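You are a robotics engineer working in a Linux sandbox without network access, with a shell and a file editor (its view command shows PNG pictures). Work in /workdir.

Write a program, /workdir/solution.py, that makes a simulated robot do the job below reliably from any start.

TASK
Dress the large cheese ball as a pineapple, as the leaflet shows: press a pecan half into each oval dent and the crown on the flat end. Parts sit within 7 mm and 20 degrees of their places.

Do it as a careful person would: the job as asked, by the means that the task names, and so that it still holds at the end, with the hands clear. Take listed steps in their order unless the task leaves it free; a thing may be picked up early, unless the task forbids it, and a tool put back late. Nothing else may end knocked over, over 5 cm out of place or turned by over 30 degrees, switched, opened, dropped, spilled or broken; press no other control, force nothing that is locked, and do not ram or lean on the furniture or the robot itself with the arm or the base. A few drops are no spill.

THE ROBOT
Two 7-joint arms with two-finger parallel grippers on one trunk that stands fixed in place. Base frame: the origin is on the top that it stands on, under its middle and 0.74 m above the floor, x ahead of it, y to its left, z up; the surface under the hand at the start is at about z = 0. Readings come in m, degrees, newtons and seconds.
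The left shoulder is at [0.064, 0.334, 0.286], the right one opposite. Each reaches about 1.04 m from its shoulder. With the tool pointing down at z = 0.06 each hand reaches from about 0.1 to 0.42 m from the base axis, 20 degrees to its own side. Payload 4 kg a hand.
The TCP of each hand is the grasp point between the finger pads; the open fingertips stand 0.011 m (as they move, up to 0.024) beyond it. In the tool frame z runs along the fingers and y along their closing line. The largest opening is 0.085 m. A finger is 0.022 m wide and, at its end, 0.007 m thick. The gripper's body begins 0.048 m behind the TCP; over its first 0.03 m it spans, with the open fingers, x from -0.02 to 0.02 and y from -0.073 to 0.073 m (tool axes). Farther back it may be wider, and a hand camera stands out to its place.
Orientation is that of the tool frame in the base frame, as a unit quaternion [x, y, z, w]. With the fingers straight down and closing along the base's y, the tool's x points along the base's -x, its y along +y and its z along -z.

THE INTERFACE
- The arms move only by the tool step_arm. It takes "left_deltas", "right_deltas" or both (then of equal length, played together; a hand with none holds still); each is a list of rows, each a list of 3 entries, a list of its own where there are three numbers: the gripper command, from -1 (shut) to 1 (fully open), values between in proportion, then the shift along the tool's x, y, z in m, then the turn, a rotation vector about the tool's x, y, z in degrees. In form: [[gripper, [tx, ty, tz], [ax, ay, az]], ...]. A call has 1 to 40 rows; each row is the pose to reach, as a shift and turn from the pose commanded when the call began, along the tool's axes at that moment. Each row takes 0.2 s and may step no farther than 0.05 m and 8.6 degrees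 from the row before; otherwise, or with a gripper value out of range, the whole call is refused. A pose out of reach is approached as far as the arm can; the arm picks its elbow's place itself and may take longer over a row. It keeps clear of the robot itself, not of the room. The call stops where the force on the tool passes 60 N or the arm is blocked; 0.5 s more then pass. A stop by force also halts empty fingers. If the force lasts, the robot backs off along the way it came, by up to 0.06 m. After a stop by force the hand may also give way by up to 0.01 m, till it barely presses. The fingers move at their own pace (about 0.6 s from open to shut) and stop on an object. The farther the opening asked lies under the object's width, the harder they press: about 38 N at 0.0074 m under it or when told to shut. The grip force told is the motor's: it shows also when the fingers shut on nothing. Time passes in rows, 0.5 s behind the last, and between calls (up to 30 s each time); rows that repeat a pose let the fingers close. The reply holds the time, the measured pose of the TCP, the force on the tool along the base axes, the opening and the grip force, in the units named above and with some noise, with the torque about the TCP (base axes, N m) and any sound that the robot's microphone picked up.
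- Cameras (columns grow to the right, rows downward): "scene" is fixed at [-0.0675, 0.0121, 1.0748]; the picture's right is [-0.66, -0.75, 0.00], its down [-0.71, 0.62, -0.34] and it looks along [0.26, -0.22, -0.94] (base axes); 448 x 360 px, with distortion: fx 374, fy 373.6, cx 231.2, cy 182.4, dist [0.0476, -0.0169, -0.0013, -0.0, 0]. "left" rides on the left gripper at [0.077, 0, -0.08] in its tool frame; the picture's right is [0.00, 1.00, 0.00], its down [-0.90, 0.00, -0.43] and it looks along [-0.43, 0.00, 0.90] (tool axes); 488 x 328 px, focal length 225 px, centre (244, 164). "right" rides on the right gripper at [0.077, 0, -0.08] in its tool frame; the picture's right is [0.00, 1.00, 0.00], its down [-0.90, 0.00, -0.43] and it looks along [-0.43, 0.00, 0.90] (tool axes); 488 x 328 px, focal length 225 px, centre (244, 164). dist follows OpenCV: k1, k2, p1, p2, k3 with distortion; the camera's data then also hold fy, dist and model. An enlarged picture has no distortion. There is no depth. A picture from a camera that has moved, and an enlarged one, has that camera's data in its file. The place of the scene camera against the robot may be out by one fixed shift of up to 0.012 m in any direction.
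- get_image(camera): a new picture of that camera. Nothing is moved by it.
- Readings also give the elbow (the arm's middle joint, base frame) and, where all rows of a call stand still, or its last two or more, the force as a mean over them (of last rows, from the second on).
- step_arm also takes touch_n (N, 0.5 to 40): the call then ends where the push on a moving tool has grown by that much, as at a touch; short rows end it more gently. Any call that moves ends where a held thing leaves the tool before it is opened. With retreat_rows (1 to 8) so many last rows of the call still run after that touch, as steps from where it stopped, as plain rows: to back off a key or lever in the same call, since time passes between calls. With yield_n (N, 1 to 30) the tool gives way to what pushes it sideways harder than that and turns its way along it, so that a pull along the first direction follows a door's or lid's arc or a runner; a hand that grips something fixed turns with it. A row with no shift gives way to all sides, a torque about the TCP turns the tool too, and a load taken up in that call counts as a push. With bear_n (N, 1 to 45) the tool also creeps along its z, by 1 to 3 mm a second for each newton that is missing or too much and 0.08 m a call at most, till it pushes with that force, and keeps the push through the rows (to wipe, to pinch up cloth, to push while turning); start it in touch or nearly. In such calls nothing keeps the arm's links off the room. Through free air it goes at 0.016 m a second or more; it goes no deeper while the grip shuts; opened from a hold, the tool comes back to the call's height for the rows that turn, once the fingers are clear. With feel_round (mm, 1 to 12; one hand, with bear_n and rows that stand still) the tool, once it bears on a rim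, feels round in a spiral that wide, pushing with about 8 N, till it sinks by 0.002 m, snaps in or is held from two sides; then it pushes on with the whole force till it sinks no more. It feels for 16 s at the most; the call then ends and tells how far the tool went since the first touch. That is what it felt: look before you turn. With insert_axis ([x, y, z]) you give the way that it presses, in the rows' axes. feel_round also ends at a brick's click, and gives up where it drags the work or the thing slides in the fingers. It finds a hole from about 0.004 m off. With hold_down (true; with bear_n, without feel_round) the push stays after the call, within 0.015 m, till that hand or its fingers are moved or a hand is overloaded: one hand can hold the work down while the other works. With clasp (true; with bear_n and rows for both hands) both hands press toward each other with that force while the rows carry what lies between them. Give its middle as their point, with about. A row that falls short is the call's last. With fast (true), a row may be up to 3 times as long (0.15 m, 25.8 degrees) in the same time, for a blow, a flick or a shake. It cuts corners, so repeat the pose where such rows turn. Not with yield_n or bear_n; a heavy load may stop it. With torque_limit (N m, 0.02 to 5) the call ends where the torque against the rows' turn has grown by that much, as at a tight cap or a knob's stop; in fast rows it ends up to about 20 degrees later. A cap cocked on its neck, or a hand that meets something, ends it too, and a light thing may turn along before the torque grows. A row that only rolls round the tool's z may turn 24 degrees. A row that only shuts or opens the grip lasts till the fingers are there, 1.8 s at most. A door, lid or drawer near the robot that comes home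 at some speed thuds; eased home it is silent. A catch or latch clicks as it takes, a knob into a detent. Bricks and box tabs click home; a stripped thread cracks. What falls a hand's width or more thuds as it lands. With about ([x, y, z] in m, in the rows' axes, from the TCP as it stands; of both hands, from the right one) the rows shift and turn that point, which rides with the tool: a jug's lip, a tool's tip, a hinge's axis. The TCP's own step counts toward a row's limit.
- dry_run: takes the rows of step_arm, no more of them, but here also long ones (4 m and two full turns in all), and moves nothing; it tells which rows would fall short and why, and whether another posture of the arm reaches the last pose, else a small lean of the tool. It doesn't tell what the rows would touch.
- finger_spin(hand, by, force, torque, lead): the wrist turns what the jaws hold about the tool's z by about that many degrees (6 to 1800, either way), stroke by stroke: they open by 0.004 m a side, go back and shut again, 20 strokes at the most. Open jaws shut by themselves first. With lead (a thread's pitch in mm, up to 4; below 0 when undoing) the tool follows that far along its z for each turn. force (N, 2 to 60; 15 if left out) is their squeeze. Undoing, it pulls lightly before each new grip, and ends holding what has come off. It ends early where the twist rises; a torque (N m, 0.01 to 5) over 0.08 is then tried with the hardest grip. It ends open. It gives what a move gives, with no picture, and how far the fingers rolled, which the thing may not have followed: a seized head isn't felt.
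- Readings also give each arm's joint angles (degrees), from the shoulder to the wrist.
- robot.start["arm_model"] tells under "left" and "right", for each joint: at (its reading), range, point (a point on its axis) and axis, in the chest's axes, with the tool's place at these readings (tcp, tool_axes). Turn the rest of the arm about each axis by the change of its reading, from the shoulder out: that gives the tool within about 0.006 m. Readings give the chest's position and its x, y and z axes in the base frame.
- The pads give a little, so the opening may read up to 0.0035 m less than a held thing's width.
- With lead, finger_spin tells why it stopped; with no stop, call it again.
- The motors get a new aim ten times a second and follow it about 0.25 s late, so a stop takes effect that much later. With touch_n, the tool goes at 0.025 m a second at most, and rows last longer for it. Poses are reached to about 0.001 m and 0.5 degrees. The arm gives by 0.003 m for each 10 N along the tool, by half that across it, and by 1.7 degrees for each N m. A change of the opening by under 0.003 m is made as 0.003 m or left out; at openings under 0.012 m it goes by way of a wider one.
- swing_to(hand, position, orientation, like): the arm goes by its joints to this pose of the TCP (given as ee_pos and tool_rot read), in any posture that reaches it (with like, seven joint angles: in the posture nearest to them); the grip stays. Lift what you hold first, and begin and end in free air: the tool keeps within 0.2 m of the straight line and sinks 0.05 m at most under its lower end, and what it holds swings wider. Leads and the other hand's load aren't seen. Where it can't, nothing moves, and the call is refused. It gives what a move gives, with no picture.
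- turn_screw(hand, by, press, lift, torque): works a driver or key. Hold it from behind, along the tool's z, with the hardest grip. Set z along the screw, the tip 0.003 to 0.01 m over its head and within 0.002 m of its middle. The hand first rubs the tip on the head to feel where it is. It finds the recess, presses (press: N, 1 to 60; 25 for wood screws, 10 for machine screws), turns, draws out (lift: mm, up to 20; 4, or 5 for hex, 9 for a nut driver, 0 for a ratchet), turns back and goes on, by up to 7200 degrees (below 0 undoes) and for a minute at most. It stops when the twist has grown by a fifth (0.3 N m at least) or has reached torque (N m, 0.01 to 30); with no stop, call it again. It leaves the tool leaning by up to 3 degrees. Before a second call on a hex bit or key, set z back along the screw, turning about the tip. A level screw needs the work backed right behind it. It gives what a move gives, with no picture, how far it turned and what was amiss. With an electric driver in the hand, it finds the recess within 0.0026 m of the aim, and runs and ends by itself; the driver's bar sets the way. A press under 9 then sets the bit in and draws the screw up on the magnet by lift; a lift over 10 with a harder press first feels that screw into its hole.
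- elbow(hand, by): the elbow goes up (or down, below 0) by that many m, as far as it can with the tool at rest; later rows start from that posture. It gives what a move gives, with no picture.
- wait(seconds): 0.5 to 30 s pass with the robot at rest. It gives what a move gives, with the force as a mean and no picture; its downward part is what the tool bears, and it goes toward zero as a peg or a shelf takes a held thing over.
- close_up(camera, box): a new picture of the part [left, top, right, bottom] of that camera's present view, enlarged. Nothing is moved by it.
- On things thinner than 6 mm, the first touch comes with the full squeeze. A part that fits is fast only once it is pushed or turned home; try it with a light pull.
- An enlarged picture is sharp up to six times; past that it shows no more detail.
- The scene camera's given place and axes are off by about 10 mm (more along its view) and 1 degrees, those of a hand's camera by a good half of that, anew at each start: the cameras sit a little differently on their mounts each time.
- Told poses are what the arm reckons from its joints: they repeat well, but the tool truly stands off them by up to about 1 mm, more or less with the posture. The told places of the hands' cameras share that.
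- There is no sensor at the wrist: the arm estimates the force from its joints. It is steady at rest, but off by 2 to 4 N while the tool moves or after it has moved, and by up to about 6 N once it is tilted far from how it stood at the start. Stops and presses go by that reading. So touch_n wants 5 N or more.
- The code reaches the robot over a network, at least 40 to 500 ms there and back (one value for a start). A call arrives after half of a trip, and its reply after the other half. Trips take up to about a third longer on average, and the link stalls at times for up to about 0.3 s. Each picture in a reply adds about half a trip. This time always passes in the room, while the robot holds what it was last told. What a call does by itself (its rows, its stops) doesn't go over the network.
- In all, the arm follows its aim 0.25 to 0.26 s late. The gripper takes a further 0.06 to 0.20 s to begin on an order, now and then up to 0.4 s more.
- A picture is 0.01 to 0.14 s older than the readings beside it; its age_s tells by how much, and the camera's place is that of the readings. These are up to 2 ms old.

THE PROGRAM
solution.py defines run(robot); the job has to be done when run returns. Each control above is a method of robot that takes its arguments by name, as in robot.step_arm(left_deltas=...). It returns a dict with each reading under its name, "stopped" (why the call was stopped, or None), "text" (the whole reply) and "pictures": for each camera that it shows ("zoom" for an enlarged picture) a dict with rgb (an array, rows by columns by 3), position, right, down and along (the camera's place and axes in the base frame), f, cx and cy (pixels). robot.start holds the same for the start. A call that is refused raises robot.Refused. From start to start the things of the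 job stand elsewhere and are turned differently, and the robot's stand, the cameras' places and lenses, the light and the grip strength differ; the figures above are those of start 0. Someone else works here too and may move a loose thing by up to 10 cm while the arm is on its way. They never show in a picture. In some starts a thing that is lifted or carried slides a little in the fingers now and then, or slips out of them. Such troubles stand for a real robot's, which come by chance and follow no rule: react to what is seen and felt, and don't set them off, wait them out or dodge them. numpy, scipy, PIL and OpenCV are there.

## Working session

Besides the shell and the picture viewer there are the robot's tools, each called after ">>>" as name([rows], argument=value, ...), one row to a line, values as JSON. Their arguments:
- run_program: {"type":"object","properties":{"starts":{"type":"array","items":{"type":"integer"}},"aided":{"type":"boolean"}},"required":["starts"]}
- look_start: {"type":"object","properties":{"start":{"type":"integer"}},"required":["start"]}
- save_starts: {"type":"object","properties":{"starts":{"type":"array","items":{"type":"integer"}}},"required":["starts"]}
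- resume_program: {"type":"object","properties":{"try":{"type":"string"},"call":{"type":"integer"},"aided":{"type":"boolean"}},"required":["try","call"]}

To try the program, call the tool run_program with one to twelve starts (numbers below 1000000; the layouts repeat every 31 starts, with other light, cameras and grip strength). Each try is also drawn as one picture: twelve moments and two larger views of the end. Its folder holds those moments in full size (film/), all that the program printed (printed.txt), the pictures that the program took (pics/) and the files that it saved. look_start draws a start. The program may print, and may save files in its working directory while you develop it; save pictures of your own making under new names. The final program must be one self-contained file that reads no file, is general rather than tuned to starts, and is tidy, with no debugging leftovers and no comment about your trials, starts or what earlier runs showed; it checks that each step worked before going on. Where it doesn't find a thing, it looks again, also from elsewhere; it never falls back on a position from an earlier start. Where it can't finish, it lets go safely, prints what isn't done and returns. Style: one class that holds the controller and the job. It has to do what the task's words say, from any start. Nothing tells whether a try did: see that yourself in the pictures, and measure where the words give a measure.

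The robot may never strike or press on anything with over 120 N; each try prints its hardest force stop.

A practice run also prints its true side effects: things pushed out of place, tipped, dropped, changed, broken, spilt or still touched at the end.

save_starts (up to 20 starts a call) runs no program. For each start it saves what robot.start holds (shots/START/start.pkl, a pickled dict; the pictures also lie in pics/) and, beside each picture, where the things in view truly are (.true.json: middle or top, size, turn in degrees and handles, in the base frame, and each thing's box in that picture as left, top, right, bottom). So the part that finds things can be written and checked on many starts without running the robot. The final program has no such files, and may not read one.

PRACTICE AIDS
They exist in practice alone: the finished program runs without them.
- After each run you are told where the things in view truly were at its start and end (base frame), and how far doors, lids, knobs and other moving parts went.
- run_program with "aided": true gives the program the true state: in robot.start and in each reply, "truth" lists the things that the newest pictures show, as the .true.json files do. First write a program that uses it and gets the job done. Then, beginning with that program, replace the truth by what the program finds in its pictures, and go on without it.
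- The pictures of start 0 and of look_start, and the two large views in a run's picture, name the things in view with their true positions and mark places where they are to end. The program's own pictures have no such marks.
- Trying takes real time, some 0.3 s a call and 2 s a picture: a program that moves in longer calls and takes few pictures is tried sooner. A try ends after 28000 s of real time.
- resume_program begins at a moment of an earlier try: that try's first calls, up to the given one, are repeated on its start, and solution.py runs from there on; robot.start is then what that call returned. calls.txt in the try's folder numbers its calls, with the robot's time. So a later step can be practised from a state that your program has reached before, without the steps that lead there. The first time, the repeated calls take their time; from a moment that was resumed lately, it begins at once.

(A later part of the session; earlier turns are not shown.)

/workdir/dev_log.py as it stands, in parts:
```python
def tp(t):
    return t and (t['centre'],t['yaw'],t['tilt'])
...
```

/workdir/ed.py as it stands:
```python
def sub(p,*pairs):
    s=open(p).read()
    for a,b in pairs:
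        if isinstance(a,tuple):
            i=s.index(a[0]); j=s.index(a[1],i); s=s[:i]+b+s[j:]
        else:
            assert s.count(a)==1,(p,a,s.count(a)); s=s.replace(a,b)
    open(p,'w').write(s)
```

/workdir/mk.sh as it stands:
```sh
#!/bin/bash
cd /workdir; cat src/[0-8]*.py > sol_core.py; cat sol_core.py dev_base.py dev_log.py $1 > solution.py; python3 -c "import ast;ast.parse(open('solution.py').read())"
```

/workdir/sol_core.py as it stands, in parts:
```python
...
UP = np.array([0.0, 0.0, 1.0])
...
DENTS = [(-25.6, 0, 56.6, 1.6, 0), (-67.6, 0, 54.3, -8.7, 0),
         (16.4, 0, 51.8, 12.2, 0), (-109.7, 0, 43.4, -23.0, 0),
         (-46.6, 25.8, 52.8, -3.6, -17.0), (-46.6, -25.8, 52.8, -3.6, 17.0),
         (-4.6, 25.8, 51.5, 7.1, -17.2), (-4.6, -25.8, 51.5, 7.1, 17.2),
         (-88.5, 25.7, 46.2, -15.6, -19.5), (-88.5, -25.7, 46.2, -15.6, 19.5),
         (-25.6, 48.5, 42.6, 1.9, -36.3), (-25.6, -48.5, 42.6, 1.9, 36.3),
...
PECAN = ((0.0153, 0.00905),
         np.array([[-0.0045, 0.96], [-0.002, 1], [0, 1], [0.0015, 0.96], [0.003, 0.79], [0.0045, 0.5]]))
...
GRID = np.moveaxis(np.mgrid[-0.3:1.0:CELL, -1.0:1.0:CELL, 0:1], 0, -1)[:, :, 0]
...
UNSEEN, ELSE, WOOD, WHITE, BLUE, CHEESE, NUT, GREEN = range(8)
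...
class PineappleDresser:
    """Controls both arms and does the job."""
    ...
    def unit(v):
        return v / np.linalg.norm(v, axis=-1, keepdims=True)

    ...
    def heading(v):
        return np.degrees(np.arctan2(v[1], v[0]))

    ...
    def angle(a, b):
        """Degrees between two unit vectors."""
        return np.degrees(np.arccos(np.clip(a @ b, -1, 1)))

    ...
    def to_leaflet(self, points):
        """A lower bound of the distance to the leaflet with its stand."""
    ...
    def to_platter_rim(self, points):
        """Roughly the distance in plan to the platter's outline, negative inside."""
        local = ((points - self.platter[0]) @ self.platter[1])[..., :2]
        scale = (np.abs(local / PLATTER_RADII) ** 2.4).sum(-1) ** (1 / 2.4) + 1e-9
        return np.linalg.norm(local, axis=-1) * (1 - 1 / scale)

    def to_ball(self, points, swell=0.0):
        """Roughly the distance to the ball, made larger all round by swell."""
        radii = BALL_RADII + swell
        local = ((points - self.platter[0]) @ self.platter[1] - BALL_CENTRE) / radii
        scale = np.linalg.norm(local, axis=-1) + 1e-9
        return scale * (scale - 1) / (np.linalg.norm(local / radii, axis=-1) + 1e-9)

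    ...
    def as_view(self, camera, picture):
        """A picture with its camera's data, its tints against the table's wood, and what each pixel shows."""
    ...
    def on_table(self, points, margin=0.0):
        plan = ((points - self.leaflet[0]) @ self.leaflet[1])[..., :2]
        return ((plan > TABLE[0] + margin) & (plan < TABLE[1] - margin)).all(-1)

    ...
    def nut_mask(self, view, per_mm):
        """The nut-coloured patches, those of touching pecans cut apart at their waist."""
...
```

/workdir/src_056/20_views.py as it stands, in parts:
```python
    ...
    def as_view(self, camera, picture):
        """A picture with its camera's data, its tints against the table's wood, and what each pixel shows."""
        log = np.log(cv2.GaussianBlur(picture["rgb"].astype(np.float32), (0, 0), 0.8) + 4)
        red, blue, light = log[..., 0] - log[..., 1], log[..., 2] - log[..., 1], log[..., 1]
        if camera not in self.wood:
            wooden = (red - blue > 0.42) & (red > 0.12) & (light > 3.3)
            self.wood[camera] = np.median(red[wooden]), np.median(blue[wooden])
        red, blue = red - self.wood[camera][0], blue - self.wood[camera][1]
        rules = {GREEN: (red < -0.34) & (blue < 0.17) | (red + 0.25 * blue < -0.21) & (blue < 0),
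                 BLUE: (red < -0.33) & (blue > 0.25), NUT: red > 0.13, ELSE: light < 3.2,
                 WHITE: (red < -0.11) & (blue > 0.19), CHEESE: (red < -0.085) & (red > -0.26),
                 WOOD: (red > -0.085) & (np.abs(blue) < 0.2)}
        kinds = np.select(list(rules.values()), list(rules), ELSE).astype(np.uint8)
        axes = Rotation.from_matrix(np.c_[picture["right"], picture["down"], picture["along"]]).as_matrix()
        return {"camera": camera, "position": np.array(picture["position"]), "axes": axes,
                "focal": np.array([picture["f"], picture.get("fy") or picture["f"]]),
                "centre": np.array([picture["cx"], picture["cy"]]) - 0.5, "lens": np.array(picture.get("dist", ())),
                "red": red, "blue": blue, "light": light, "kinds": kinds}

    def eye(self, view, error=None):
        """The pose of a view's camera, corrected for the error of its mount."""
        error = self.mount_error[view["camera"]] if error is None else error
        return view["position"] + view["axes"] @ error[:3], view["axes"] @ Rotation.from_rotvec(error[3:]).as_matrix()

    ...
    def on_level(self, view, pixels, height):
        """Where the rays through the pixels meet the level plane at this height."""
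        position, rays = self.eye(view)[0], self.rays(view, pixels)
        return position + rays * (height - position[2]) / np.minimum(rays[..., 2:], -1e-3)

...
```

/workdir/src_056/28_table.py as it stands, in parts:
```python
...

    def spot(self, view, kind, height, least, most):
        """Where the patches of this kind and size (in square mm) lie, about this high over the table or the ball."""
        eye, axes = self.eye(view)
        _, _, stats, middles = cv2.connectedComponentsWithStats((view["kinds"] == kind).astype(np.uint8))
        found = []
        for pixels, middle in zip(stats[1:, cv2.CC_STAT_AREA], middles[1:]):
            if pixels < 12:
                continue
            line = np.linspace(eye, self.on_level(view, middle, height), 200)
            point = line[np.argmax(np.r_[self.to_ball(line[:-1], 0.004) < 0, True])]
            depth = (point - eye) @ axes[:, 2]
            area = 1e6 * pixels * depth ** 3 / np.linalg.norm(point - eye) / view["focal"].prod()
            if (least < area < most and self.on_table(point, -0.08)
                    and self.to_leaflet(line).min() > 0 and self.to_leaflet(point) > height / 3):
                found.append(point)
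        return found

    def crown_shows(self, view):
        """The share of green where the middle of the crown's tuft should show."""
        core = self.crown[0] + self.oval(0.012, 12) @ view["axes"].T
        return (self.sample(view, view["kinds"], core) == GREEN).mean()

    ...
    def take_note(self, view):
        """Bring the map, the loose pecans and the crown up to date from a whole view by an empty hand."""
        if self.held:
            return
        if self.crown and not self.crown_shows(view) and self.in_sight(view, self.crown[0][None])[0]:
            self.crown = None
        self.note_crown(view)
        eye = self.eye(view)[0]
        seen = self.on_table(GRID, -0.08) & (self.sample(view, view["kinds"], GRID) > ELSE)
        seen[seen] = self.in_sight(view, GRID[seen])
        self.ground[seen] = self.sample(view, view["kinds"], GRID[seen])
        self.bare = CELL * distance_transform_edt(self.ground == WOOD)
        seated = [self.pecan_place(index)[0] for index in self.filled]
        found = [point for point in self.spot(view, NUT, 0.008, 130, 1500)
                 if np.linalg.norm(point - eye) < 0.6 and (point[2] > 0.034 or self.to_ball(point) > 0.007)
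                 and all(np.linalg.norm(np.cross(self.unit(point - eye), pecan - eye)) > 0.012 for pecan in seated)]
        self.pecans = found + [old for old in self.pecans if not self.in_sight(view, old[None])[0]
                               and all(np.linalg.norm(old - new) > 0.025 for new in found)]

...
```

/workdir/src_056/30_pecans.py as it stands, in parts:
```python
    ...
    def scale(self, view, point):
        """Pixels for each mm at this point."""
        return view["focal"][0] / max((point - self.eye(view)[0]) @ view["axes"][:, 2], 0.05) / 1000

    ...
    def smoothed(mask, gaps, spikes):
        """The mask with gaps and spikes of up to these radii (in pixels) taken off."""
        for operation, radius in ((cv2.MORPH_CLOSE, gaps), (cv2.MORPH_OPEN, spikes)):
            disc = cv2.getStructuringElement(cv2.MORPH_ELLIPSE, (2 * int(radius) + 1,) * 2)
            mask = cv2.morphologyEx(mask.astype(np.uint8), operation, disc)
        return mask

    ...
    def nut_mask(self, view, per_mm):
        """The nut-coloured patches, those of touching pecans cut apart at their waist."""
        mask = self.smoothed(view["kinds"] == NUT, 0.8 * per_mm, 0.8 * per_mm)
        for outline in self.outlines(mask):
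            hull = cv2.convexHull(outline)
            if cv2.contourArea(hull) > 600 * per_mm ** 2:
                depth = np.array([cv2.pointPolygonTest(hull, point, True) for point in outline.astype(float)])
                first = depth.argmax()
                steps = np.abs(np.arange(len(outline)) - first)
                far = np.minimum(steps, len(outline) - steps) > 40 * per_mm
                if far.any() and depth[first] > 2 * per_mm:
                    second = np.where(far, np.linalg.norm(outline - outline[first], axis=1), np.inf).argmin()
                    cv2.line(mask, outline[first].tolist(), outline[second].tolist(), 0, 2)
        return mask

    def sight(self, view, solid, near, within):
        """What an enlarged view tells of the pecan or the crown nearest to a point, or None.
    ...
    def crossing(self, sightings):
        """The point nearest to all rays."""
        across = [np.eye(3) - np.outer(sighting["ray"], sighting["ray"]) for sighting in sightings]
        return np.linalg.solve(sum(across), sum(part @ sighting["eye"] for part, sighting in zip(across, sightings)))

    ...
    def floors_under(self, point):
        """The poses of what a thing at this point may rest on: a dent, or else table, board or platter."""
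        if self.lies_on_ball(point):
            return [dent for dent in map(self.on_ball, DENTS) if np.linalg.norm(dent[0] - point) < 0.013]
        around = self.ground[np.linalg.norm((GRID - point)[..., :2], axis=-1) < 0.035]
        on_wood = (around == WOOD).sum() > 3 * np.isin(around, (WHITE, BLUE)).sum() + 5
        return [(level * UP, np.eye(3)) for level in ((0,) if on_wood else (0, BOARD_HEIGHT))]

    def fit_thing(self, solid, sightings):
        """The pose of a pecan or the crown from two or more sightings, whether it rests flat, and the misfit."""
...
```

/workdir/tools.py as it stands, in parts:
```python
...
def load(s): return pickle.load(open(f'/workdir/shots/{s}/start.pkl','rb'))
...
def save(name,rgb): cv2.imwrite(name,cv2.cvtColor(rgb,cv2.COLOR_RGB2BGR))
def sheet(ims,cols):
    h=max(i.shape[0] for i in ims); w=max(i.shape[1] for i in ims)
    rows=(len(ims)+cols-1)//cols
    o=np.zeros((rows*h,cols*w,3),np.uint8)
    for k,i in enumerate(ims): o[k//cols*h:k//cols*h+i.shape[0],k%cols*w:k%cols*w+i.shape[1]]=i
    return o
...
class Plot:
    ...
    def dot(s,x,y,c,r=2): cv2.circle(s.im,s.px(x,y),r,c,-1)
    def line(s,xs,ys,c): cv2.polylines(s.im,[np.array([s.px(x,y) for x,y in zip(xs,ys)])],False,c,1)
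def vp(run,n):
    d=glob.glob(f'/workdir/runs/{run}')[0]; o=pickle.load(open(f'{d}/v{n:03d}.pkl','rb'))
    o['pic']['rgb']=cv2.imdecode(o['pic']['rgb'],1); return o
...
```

View /workdir/v/a.png

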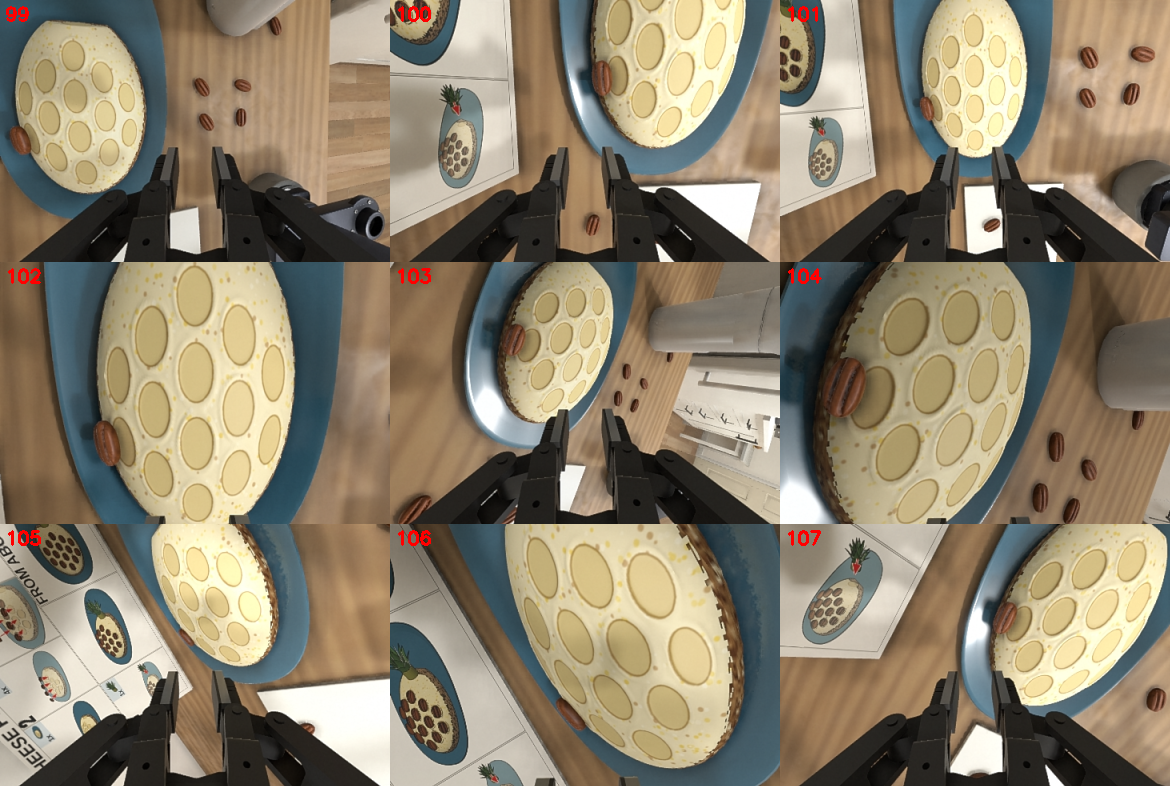

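```bash
cd /workdir && cat > kinds.py <<'E'
from tools import *
import sys
exec(open('sol_core.py').read())
def mk(o):
    d=PineappleDresser.__new__(PineappleDresser); d.wood=o['wood']; d.mount_error=o['mount']; d.platter=o['platter']; d.leaflet=o['leaflet']; d.filled=o['filled']; d.crown=None; d.state=o['state']; d.held=None
    return d,d.as_view(o['camera'],o['pic'])
COL=np.array([[0,0,0],[60,60,60],[170,130,80],[255,255,255],[0,80,255],[255,255,0],[255,0,0],[0,255,0]],np.uint8)
def kshow(items,cols=4,out='v/a.png',scale=.7):
    ims=[]
    for run,n in items:
        o=vp(run,n); d,v=mk(o)
        for im in (o['pic']['rgb'].copy(),COL[v['kinds']]):
            im=cv2.resize(im,None,fx=scale,fy=scale,interpolation=cv2.INTER_AREA); cv2.putText(im,'%s %d'%(run[9:],n),(5,20),0,0.6,(255,0,255),2); ims.append(im)
    save(out,sheet(ims,cols))
E
python3 - <<'E'
from kinds import *
kshow([('057_start21',n) for n in (39,40,45,85,88,93)]+[('057_start3',n) for n in (70,77)]+[('057_start26',n) for n in (34,83)],scale=.6)
E
```

```text
(no output)
```

View /workdir/v/a.png

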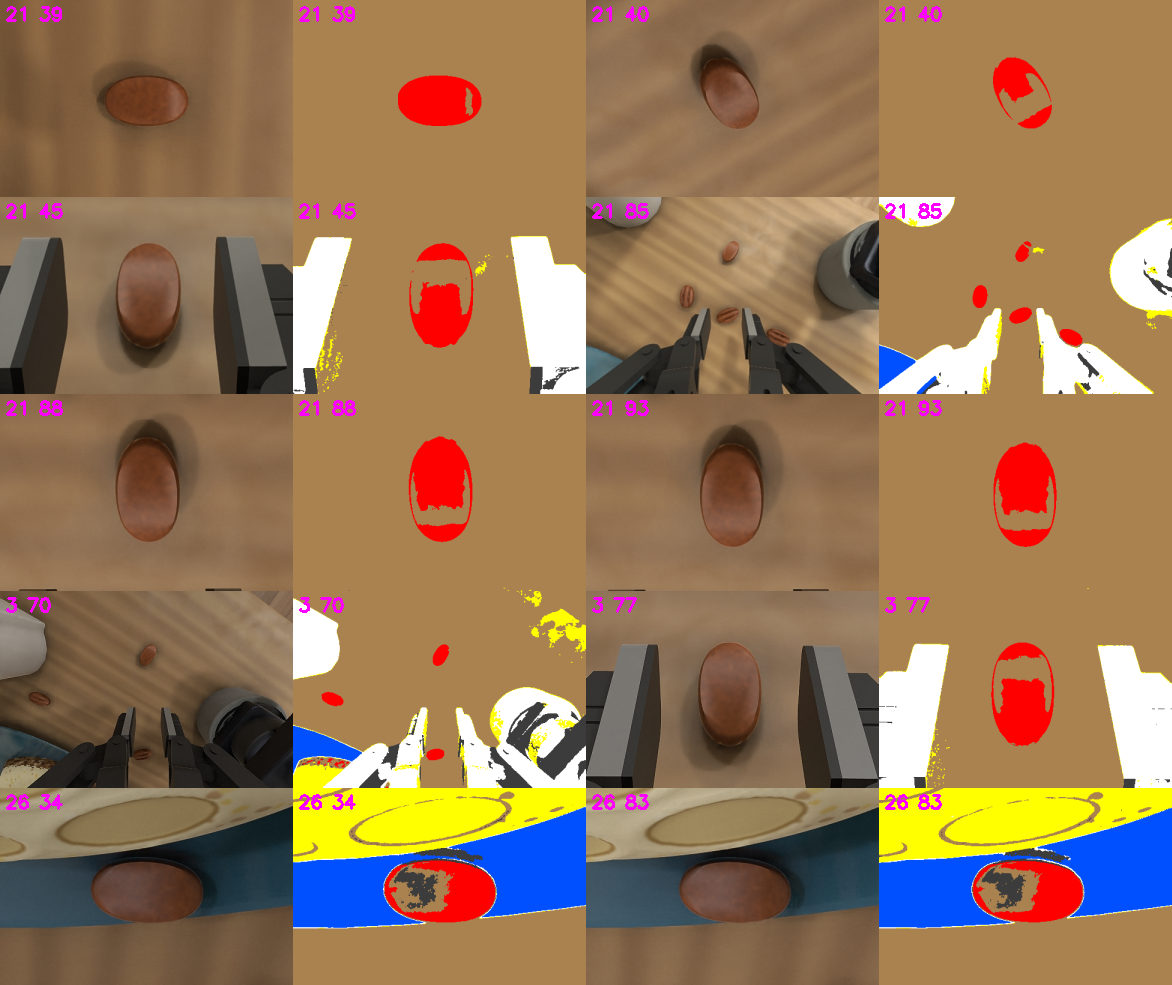

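```bash
cd /workdir && python3 - <<'E'
from kinds import *
P=Plot((-.6,.7),(-.5,.7),800,700,(.1,.1))
rng=np.random.default_rng(0)
for run,n in [('057_start21',n) for n in (39,40,45,88,93)]+[('057_start3',77),('057_start26',34),('057_start26',83),('057_start9',46+2),('057_start14',74),('057_start14',78),('057_start9',62),('057_start9',67)]:
    o=vp(run,n); d,v=mk(o)
    m=(v['kinds']==NUT).astype(np.uint8); m=cv2.morphologyEx(m,cv2.MORPH_OPEN,np.ones((2,2)))
    pts=np.argwhere(m)[:,::-1]; c=np.median(pts,0); pts=pts[np.linalg.norm(pts-c,axis=1)<110]
    H=cv2.fillConvexPoly(np.zeros_like(m),cv2.convexHull(pts),1)
    ins=cv2.erode(H,np.ones((9,9)))>0; out=cv2.dilate(H,np.ones((9,9)))==0
    for mask,col in ((out,(0,120,255)),(ins,(255,0,0))):
        r,b=v['red'][mask],v['blue'][mask]
        for k in rng.integers(len(r),size=700): P.dot(r[k],b[k],col,1)
P.line([.13,.13],[-.5,.7],(0,0,0)); P.line([.13,-.05],[0,.36],(0,160,0))
save('v/a.png',P.im)
E
```

```text
(no output)
```

View /workdir/v/a.png

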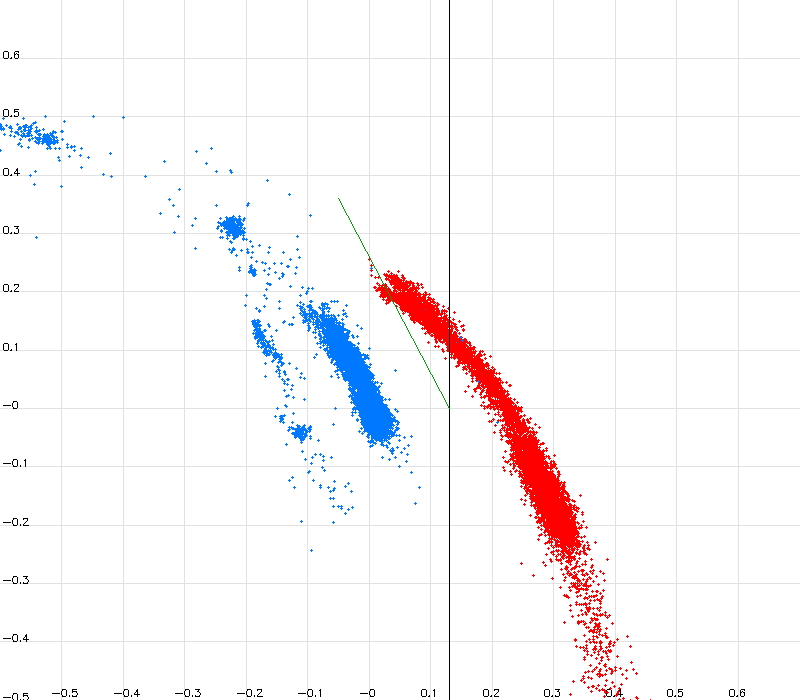

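```bash
cd /workdir && python3 - <<'E'
from ed import sub
sub('src/20_views.py',('''BLUE: (red < -0.33) & (blue > 0.25), NUT: red > 0.13, ELSE: light < 3.2,
''','''BLUE: (red < -0.33) & (blue > 0.25),
                 NUT: red + 0.8 * np.clip(blue, 0, 0.2) > 0.13, ELSE: light < 3.2,  # sheen makes a pecan pale
'''))
E
./mk.sh dev13.py; nproc; cat > blob.py <<'E'
from kinds import *
from multiprocessing import Pool
def one(f):
    o=pickle.load(open(f,'rb'))
    if o['point'] is not None or o['camera']=='scene' or not o['truth'] or o['platter'] is None: return []
    o['pic']['rgb']=cv2.imdecode(o['pic']['rgb'],1); d,v=mk(o); eye,axes=d.eye(v)
    mask=(v['kinds']==NUT).astype(np.uint8); n,lab,st,mid=cv2.connectedComponentsWithStats(mask); dist=cv2.distanceTransform(mask,cv2.DIST_L2,5)
    T=np.array([t['centre'] for t in o['truth'] if t['name']=='pecan half']).reshape(-1,3); out=[]
    for k in range(1,n):
        if st[k,4]<12: continue
        th=dist[lab==k].max(); m=np.argwhere((lab==k)&(dist>.6*th)).mean(0)[::-1]
        line=np.linspace(eye,d.on_level(v,m,.008),200); p=line[np.argmax(np.r_[d.to_ball(line[:-1],.006)<0,True])]
        depth=(p-eye)@axes[:,2]; area=1e6*st[k,4]*depth**3/np.linalg.norm(p-eye)/v['focal'].prod()
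        if not(100<area<2500 and d.on_table(p,-.08) and d.to_leaflet(line).min()>0 and d.to_leaflet(p)>.003 and np.linalg.norm(p-eye)<.6): continue
        off=np.linalg.norm(np.cross(d.unit(p-eye),T-eye),axis=1) if len(T) else np.array([1.])
        j=off.argmin(); tp=T[j] if len(T) else p
        out.append((f,area,th*depth/v['focal'][0]*1e3,off[j]*1e3,d.to_ball(p)*1e3,p[2]*1e3,np.linalg.norm(tp-p)*1e3,tp[2]*1e3,d.to_platter_rim(tp)*1e3,depth,m[0],m[1],v['red'][lab==k].mean()))
    return out
if __name__=='__main__':
    F=sorted(glob.glob('runs/05[137]_start*/v*.pkl'))
    R=sum(Pool(4).map(one,F,50),[]); pickle.dump(R,open('v/blob.pkl','wb')); print(len(F),len(R))
E
time python3 blob.py; python3 - <<'E'
from tools import *
R=pickle.load(open('v/blob.pkl','rb'))
P=Plot((0,14),(0,1000),900,600,(1,100))
for r in sorted(R,key=lambda r:r[3]>10):
    near=r[4]<12
    col=(255,0,0) if r[3]>10 and near else (255,0,255) if r[3]>10 else (0,160,0) if r[8]<0 and r[7]<40 else (150,150,255)
    P.dot(r[2],r[1],col,1 if col==(150,150,255) else 2)
save('v/a.png',P.im)
E
```

```text
2
4045 10149
real	0m18.480s
user	0m30.205s
sys	0m4.194s
```

View /workdir/v/a.png

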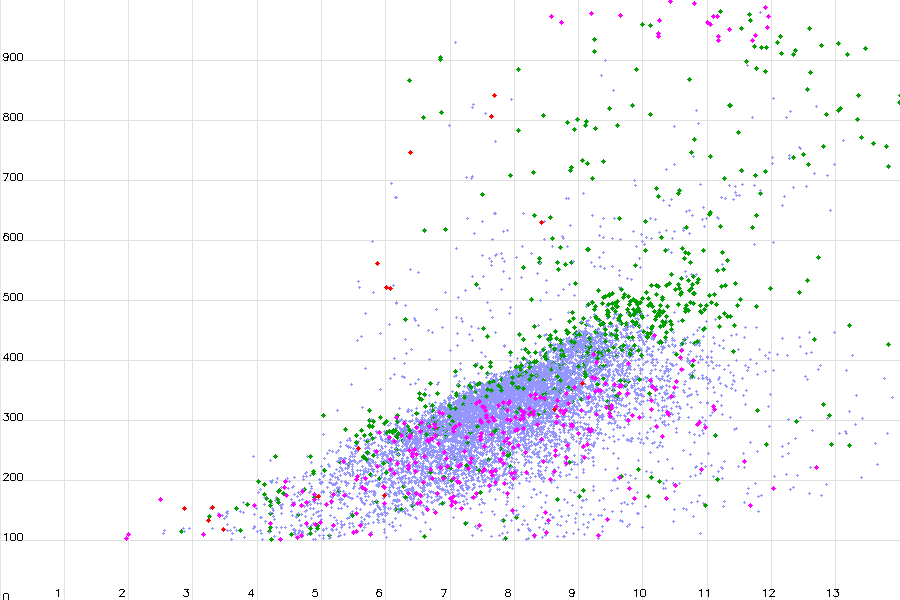

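```bash
cd /workdir && python3 - <<'E'
from tools import *
R=pickle.load(open('v/blob.pkl','rb')); ims=[]
rng=np.random.default_rng(0)
A=[r for r in R if r[3]>10 and r[4]<12]; B=[r for r in R if r[3]>10 and r[4]>=12 and r[1]<800]
print(len(A),len(B))
for r in A+[B[k] for k in rng.choice(len(B),22,replace=False)]:
    o=pickle.load(open(r[0],'rb')); im=cv2.imdecode(o['pic']['rgb'],1); u,v=int(r[10]),int(r[11]); im=np.pad(im,((40,40),(40,40),(0,0)))[v:v+80,u:u+80]
    im=cv2.resize(im,None,fx=1.7,fy=1.7); cv2.circle(im,(68,68),2,(0,255,0),-1); cv2.putText(im,'%.0f %.1f'%(r[1],r[2]),(2,12),0,.45,(255,0,255),1); ims.append(im)
save('v/a.png',sheet(ims,8))
G=[r for r in R if r[3]<=10 and r[8]<0 and r[7]<40]
print(np.percentile([r[6] for r in G],[50,90,97,100]))
E
```

```text
30 281
[ 8.89004668 27.98439369 44.27414533 95.2266895 ]
```

View /workdir/v/a.png

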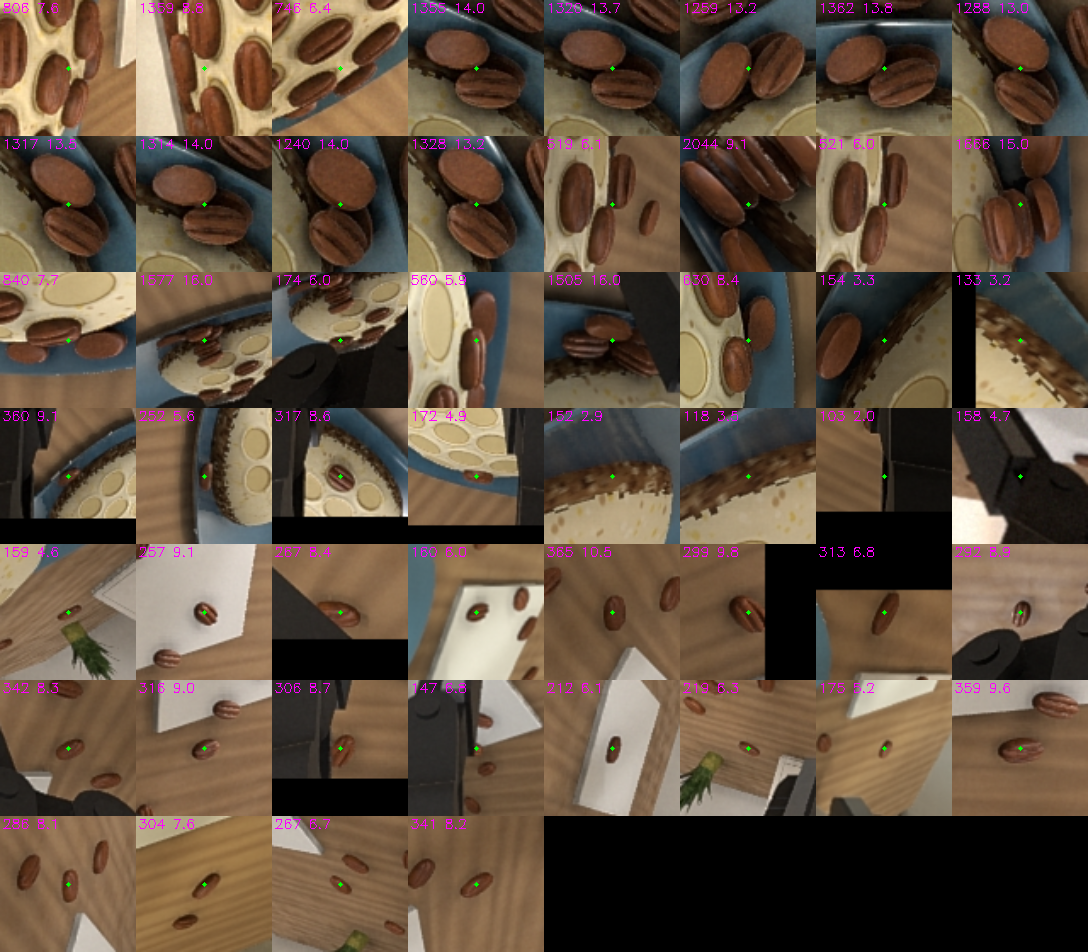

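```bash
cd /workdir && python3 - <<'E'
from ed import sub
sub('src/28_table.py',
(("    def spot(self, view","    def crown_shows("),'''    def spot(self, view, kind, height, least, most):
        """Where the patches of this kind and size (in square mm) lie, about this high over the table or the ball."""
        (eye, axes), mask = self.eye(view), (view["kinds"] == kind).astype(np.uint8)
        count, labels = cv2.connectedComponents(mask)
        inwards = cv2.GaussianBlur(cv2.distanceTransform(mask, cv2.DIST_L2, 5), (0, 0), 1)
        found = []
        for label in np.flatnonzero(np.bincount(labels.ravel(), mask.ravel(), count) >= 12):
            patch = labels == label
            thickness = inwards[patch].max()
            middle = np.argwhere(patch & (inwards > 0.75 * thickness)).mean(0)[::-1]
            line = np.linspace(eye, self.on_level(view, middle, height), 200)
            point = line[np.argmax(np.r_[self.to_ball(line[:-1], 0.006) < 0, True])]
            per_mm = self.scale(view, point)
            area = patch.sum() / per_mm ** 2 * (self.unit(point - eye) @ axes[:, 2])
            if (least < area < most and thickness > 3 * per_mm and self.on_table(point, -0.08)
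                    and self.to_leaflet(line).min() > 0 and self.to_leaflet(point) > height / 3):
                found.append(point)
        return found

'''),
('''self.spot(view, NUT, 0.008, 130, 1500)
                 if np.linalg.norm(point - eye) < 0.6 and (point[2] > 0.034 or self.to_ball(point) > 0.007)
                 and all(''','''self.spot(view, NUT, 0.008, 130, 2000) if np.linalg.norm(point - eye) < 0.6
                 and all('''))
sub('src/30_pecans.py',
('''        mask = self.smoothed(view["kinds"] == NUT, 0.8 * per_mm, 0.8 * per_mm)
''','''        mask = self.smoothed(view["kinds"] == NUT, 0.8 * per_mm, 0.8 * per_mm)
'''),
('''            return [dent for dent in map(self.on_ball, DENTS) if np.linalg.norm(dent[0] - point) < 0.013]
''','''            return [dent for dent in map(self.on_ball, DENTS) if np.linalg.norm(dent[0] - point) < 0.018]
        if -0.019 < self.to_platter_rim(point) < 0.006:
            return []
'''))
E
./mk.sh dev13.py; cat > insp.py <<'E'
from kinds import *
from multiprocessing import Pool
def groups(d):
    G=[];cur=[]
    for f in sorted(glob.glob(d+'/v*.pkl')):
        o=pickle.load(open(f,'rb'))
        if o['radius']==0.036: cur.append((f,o))
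        else:
            if len(cur)>1: G.append(cur)
            cur=[]
    return G
def one(dirn):
    out=[]
    for g in groups(dirn):
        S=[]
        for f,o in g:
            o['pic']['rgb']=cv2.imdecode(o['pic']['rgb'],1); d,v=mk(o); d.ground=np.zeros(GRID.shape[:2],int)
            s=d.sight(v,PECAN,o['point'],(.4 if S else .6)*.036)
            if s: S.append(s)
        T=[t for f,o in g for t in o['truth'] or [] if t['name']=='pecan half']
        if not T: continue
        name='%s %s'%(dirn[5:],[int(f[-7:-4]) for f,o in g])
        p=d.crossing(S) if len(S)>1 else o['point']
        t=min(T,key=lambda t:np.linalg.norm(t['centre']-p))
        if t['tilt']<3 and not ALL: continue
        if len(S)<2: out.append((name,None,t)); continue
        th=d.fit_thing(PECAN,S[:3]); p,R=th['pose']
        out.append((name,dict(err=np.linalg.norm(p-t['centre'])*1e3,tilt=d.angle(R[:,2],UP),yaw=(d.heading(R[:,0])-t['yaw']+90)%180-90,flat=th['flat'],mis=th['misfit'],gr=np.round([s['grooves'] for s in S],3),rim=d.to_platter_rim(p)),t))
    return out
ALL=len(sys.argv)>2
if __name__=='__main__':
    R=sum(Pool(2).map(one,sorted(glob.glob('runs/'+sys.argv[1]))),[]); bad=0
    for n,r,t in R:
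        if r is None: print(n,'NONE',t['centre'],t['tilt']); bad+=1
        elif r['err']>2.6 or abs(r['tilt']-t['tilt'])>12 or abs(r['yaw'])>8 or r['mis']>.8:
            bad+=1; print(n,'err %.1f tilt %.0f/%.0f yaw %.0f mis %.2f rim %.0f'%(r['err'],r['tilt'],t['tilt'],r['yaw'],r['mis'],r['rim']*1e3),r['flat'],r['gr'],t['centre'][2])
    print(bad,'of',len(R))
E
time python3 insp.py '05[17]_*'
```

```text
051_start0 [135, 136, 137] err 4.8 tilt 4/113 yaw 15 mis 1.50 rim -18 False [0.122 0.129 0.132] 0.016
051_start0 [221, 222, 223, 224] err 1.0 tilt 180/180 yaw 3 mis 0.84 rim 10 True [0.016 0.044 0.104 0.021] 0.005
051_start0 [379, 380] NONE [0.439, -0.204, 0.016] 99
051_start0 [416, 417, 418] err 1.9 tilt 15/180 yaw 1 mis 0.41 rim 11 False [0.015 0.052 0.074] 0.005
051_start0 [440, 441, 442, 443] err 2.5 tilt 20/180 yaw 3 mis 0.84 rim 11 False [0.016 0.048 0.107 0.021] 0.005
051_start13 [174, 175, 176] err 3.2 tilt 140/155 yaw -2 mis 0.35 rim -19 False [0.015 0.051 0.031] 0.015
051_start13 [203, 204, 205] err 2.9 tilt 71/90 yaw -2 mis 1.24 rim -23 False [0.028 0.06  0.062] 0.016
051_start13 [207, 208, 209] err 2.7 tilt 115/90 yaw -1 mis 0.80 rim -24 False [0.023 0.114 0.036] 0.016
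051_start13 [314, 315, 316] err 2.6 tilt 63/90 yaw -5 mis 1.06 rim -22 False [0.035 0.075 0.039] 0.016
051_start13 [318, 319, 320] err 2.8 tilt 83/90 yaw -0 mis 0.86 rim -21 False [0.023 0.041 0.069] 0.016
051_start13 [345, 346, 347] err 3.1 tilt 82/90 yaw -1 mis 0.63 rim -25 False [0.023 0.038 0.138] 0.016
051_start13 [356, 357, 358] err 1.6 tilt 82/90 yaw 0 mis 1.16 rim -21 False [0.023 0.039 0.07 ] 0.016
051_start2 [124, 125, 126] err 1.4 tilt 10/180 yaw 3 mis 1.38 rim -22 False [0.045 0.124 0.07 ] 0.013
051_start2 [201, 202, 203] err 7.0 tilt 22/140 yaw 4 mis 2.21 rim -20 False [0.103 0.063 0.031] 0.017
051_start2 [227, 228, 229] NONE [0.49, -0.11, 0.013] 180
051_start2 [289, 290, 291] err 6.2 tilt 32/180 yaw 5 mis 2.81 rim -24 False [0.083 0.079] 0.013
051_start2 [381, 382] NONE [0.493, -0.087, 0.017] 142
051_start2 [390, 391, 392] err 5.2 tilt 56/142 yaw 33 mis 2.70 rim -19 False [0.057 0.034] 0.017
051_start2 [410, 411] NONE [0.49, -0.11, 0.013] 180
051_start2 [437, 438] err 7.2 tilt 11/180 yaw 13 mis 1.33 rim -26 False [0.078 0.1  ] 0.013
051_start26 [192, 193, 194] err 6.4 tilt 103/90 yaw -2 mis 3.15 rim -23 False [0.142 0.099 0.028] 0.017
051_start26 [232, 233, 234] err 1.0 tilt 180/163 yaw 1 mis 0.40 rim -22 True [0.034 0.032 0.022] 0.014
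051_start26 [286, 287, 288] err 9.7 tilt 45/35 yaw -25 mis 3.67 rim -43 False [0.103 0.071] 0.041
051_start26 [374, 375, 376] err 4.7 tilt 42/174 yaw -6 mis 2.72 rim -23 False [0.055 0.044 0.075] 0.013
051_start26 [394, 395, 396] err 3.7 tilt 22/174 yaw -10 mis 1.05 rim -25 False [0.05  0.048 0.058] 0.013
051_start26 [433, 434, 435] err 3.3 tilt 144/150 yaw -3 mis 0.43 rim -13 False [0.026 0.033] 0.015
051_start26 [446, 447, 448] NONE [0.303, -0.133, 0.015] 150
051_start26 [452, 453, 454] err 0.5 tilt 180/180 yaw -0 mis 0.89 rim -22 True [0.044 0.042 0.054] 0.013
051_start26 [484, 485, 486] err 4.5 tilt 38/174 yaw -6 mis 2.50 rim -23 False [0.053 0.044 0.047] 0.013
051_start26 [495, 496, 497] err 2.1 tilt 73/180 yaw -10 mis 1.24 rim -24 False [0.051 0.041 0.054] 0.013
051_start26 [518, 519, 520, 521] err 3.8 tilt 34/180 yaw -6 mis 0.65 rim -23 False [0.045 0.048 0.023 0.037] 0.013
057_start0 [106, 107, 108] err 2.9 tilt 0/177 yaw -14 mis 2.47 rim -23 True [0.033 0.114 0.112] 0.013
057_start13 [34, 35, 36] err 1.3 tilt 109/151 yaw -5 mis 1.71 rim -17 False [0.021 0.084 0.022] 0.015
057_start13 [38, 39, 40] err 3.3 tilt 107/151 yaw 1 mis 1.60 rim -17 False [0.024 0.017 0.092] 0.015
057_start13 [42, 43, 44, 45] err 1.3 tilt 176/151 yaw 0 mis 0.32 rim -17 False [0.018 0.016 0.032 0.042] 0.015
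057_start13 [62, 63, 64] err 3.0 tilt 117/151 yaw 4 mis 1.78 rim -15 False [0.02  0.033 0.082] 0.015
057_start14 [108, 109, 110] err 3.6 tilt 63/39 yaw 4 mis 1.15 rim -42 False [0.119 0.106 0.107] 0.035
057_start26 [214, 215, 216] err 1.6 tilt 40/39 yaw 7 mis 1.41 rim -42 True [0.118 0.106 0.131] 0.035
057_start3 [114, 115, 116] err 1.7 tilt 167/154 yaw 1 mis 0.42 rim -17 False [0.031 0.015 0.05 ] 0.015
057_start5 [68, 69, 70] err 1.1 tilt 40/39 yaw -1 mis 0.97 rim -41 True [0.085 0.057 0.13 ] 0.035
057_start5 [107, 108] err 1.5 tilt 177/147 yaw -0 mis 0.19 rim -13 False [0.023 0.021] 0.015
057_start5 [156, 157] err 2.1 tilt 166/151 yaw -1 mis 0.19 rim -18 False [0.019 0.035] 0.015
057_start9 [39, 40, 41] err 1.5 tilt 156/159 yaw -2 mis 1.03 rim -17 False [0.014 0.047 0.027] 0.015
057_start9 [65, 66, 67] err 2.6 tilt 0/180 yaw -0 mis 0.22 rim 173 False [0.013 0.076 0.094] 0.005
44 of 114
real	0m27.291s
user	0m46.376s
sys	0m0.664s
```

```bash
cd /workdir && python3 - <<'E'
from kinds import *
def mshow(items,cols=5,scale=.48):
    ims=[]
    for run,n in items:
        o=vp(run,n); d,v=mk(o); im=o['pic']['rgb'].copy(); im=np.clip(im*1.3,0,255).astype(np.uint8)
        m=d.nut_mask(v,d.scale(v,o['point'])); cv2.drawContours(im,cv2.findContours(m,cv2.RETR_LIST,cv2.CHAIN_APPROX_NONE)[0],-1,(0,255,0),2)
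        im=cv2.resize(im,None,fx=scale,fy=scale,interpolation=cv2.INTER_AREA); cv2.putText(im,'%s %d'%(run[9:],n),(5,20),0,0.6,(255,0,255),2); ims.append(im)
    save('v/a.png',sheet(ims,cols))
mshow([('057_start9',n) for n in (66,67,39,40,41)]+[('057_start13',n) for n in (34,35,36,40,64)]+[('057_start0',n) for n in (106,107,108)]+[('051_start0',n) for n in (417,418,223)]+[('051_start13',n) for n in (203,204,205,208)]+[('057_start14',n) for n in (108,109,110)]+[('057_start26',n) for n in (214,215,216)]+[('051_start2',n) for n in (124,125,126)]+[('051_start26',375)])
E
```

```text
(no output)
```

View /workdir/v/a.png

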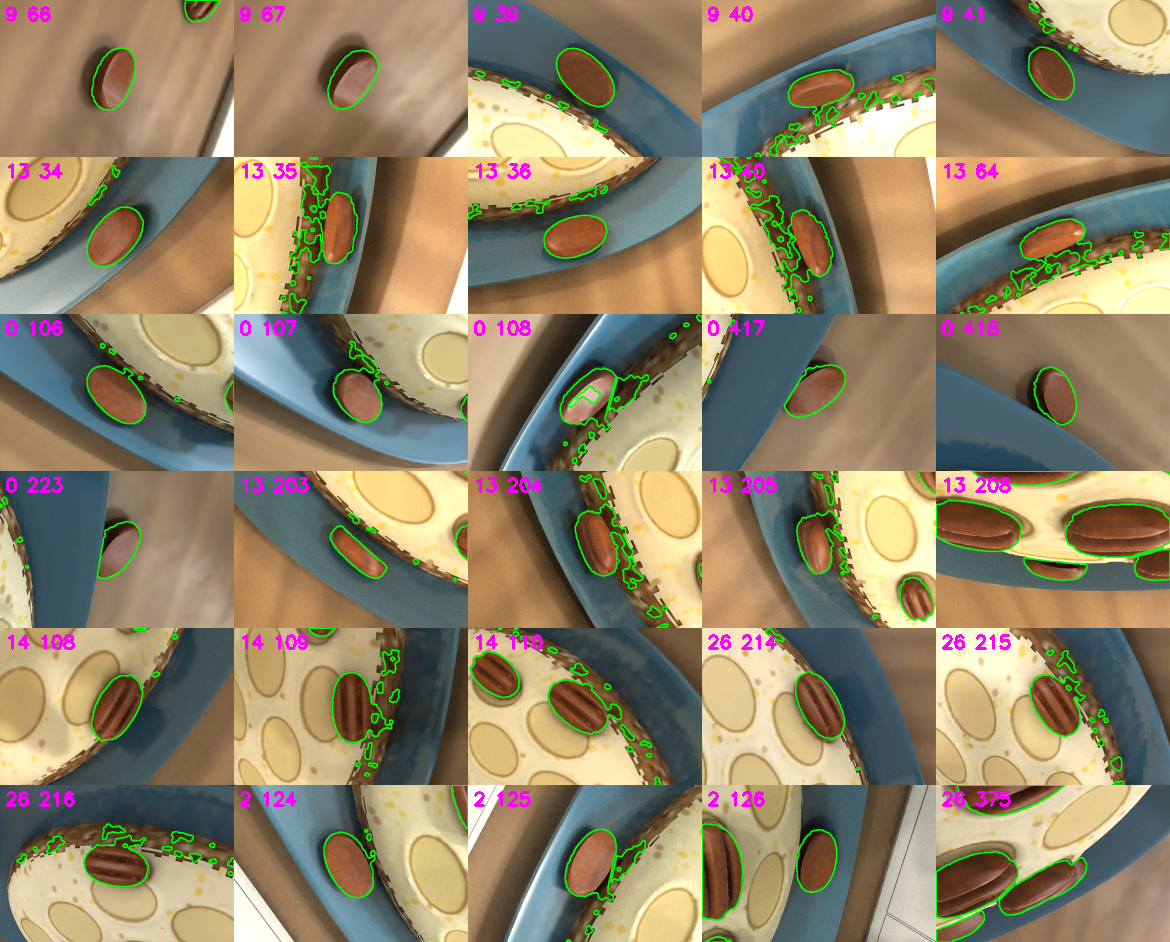

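```bash
cd /workdir && python3 - <<'E'
from kinds import *
P=Plot((-.2,.6),(-.7,.4),700,700,(.1,.1))
rng=np.random.default_rng(0)
for run,n in [('057_start9',40),('057_start13',35),('057_start13',40),('057_start13',64),('057_start0',107),('051_start13',204),('057_start14',109),('057_start26',216),('051_start2',125),('057_start5',69),('057_start3',115)]:
    o=vp(run,n); d,v=mk(o); pm=d.scale(v,o['point'])
    m=(v['kinds']==NUT).astype(np.uint8); core=d.smoothed(v['red']>.2,.8*pm,3.5*pm)
    ins=cv2.erode(core,np.ones((5,5)))>0; out=(cv2.dilate(core,np.ones((31,31)))==0)&(v['red']>.06)
    for mask,col in ((ins,(255,0,0)),(out,(0,120,255))):
        r,b=v['red'][mask],v['blue'][mask]
        if len(r):
            for k in rng.integers(len(r),size=500): P.dot(r[k],b[k],col,1)
P.line([-.03,-.03,.13,.13],[.4,.2,0,-.7],(0,0,0)); P.line([.13,.13+.7*.3],[0,-.7],(0,160,0))
save('v/a.png',P.im)
E
```

```text
(no output)
```

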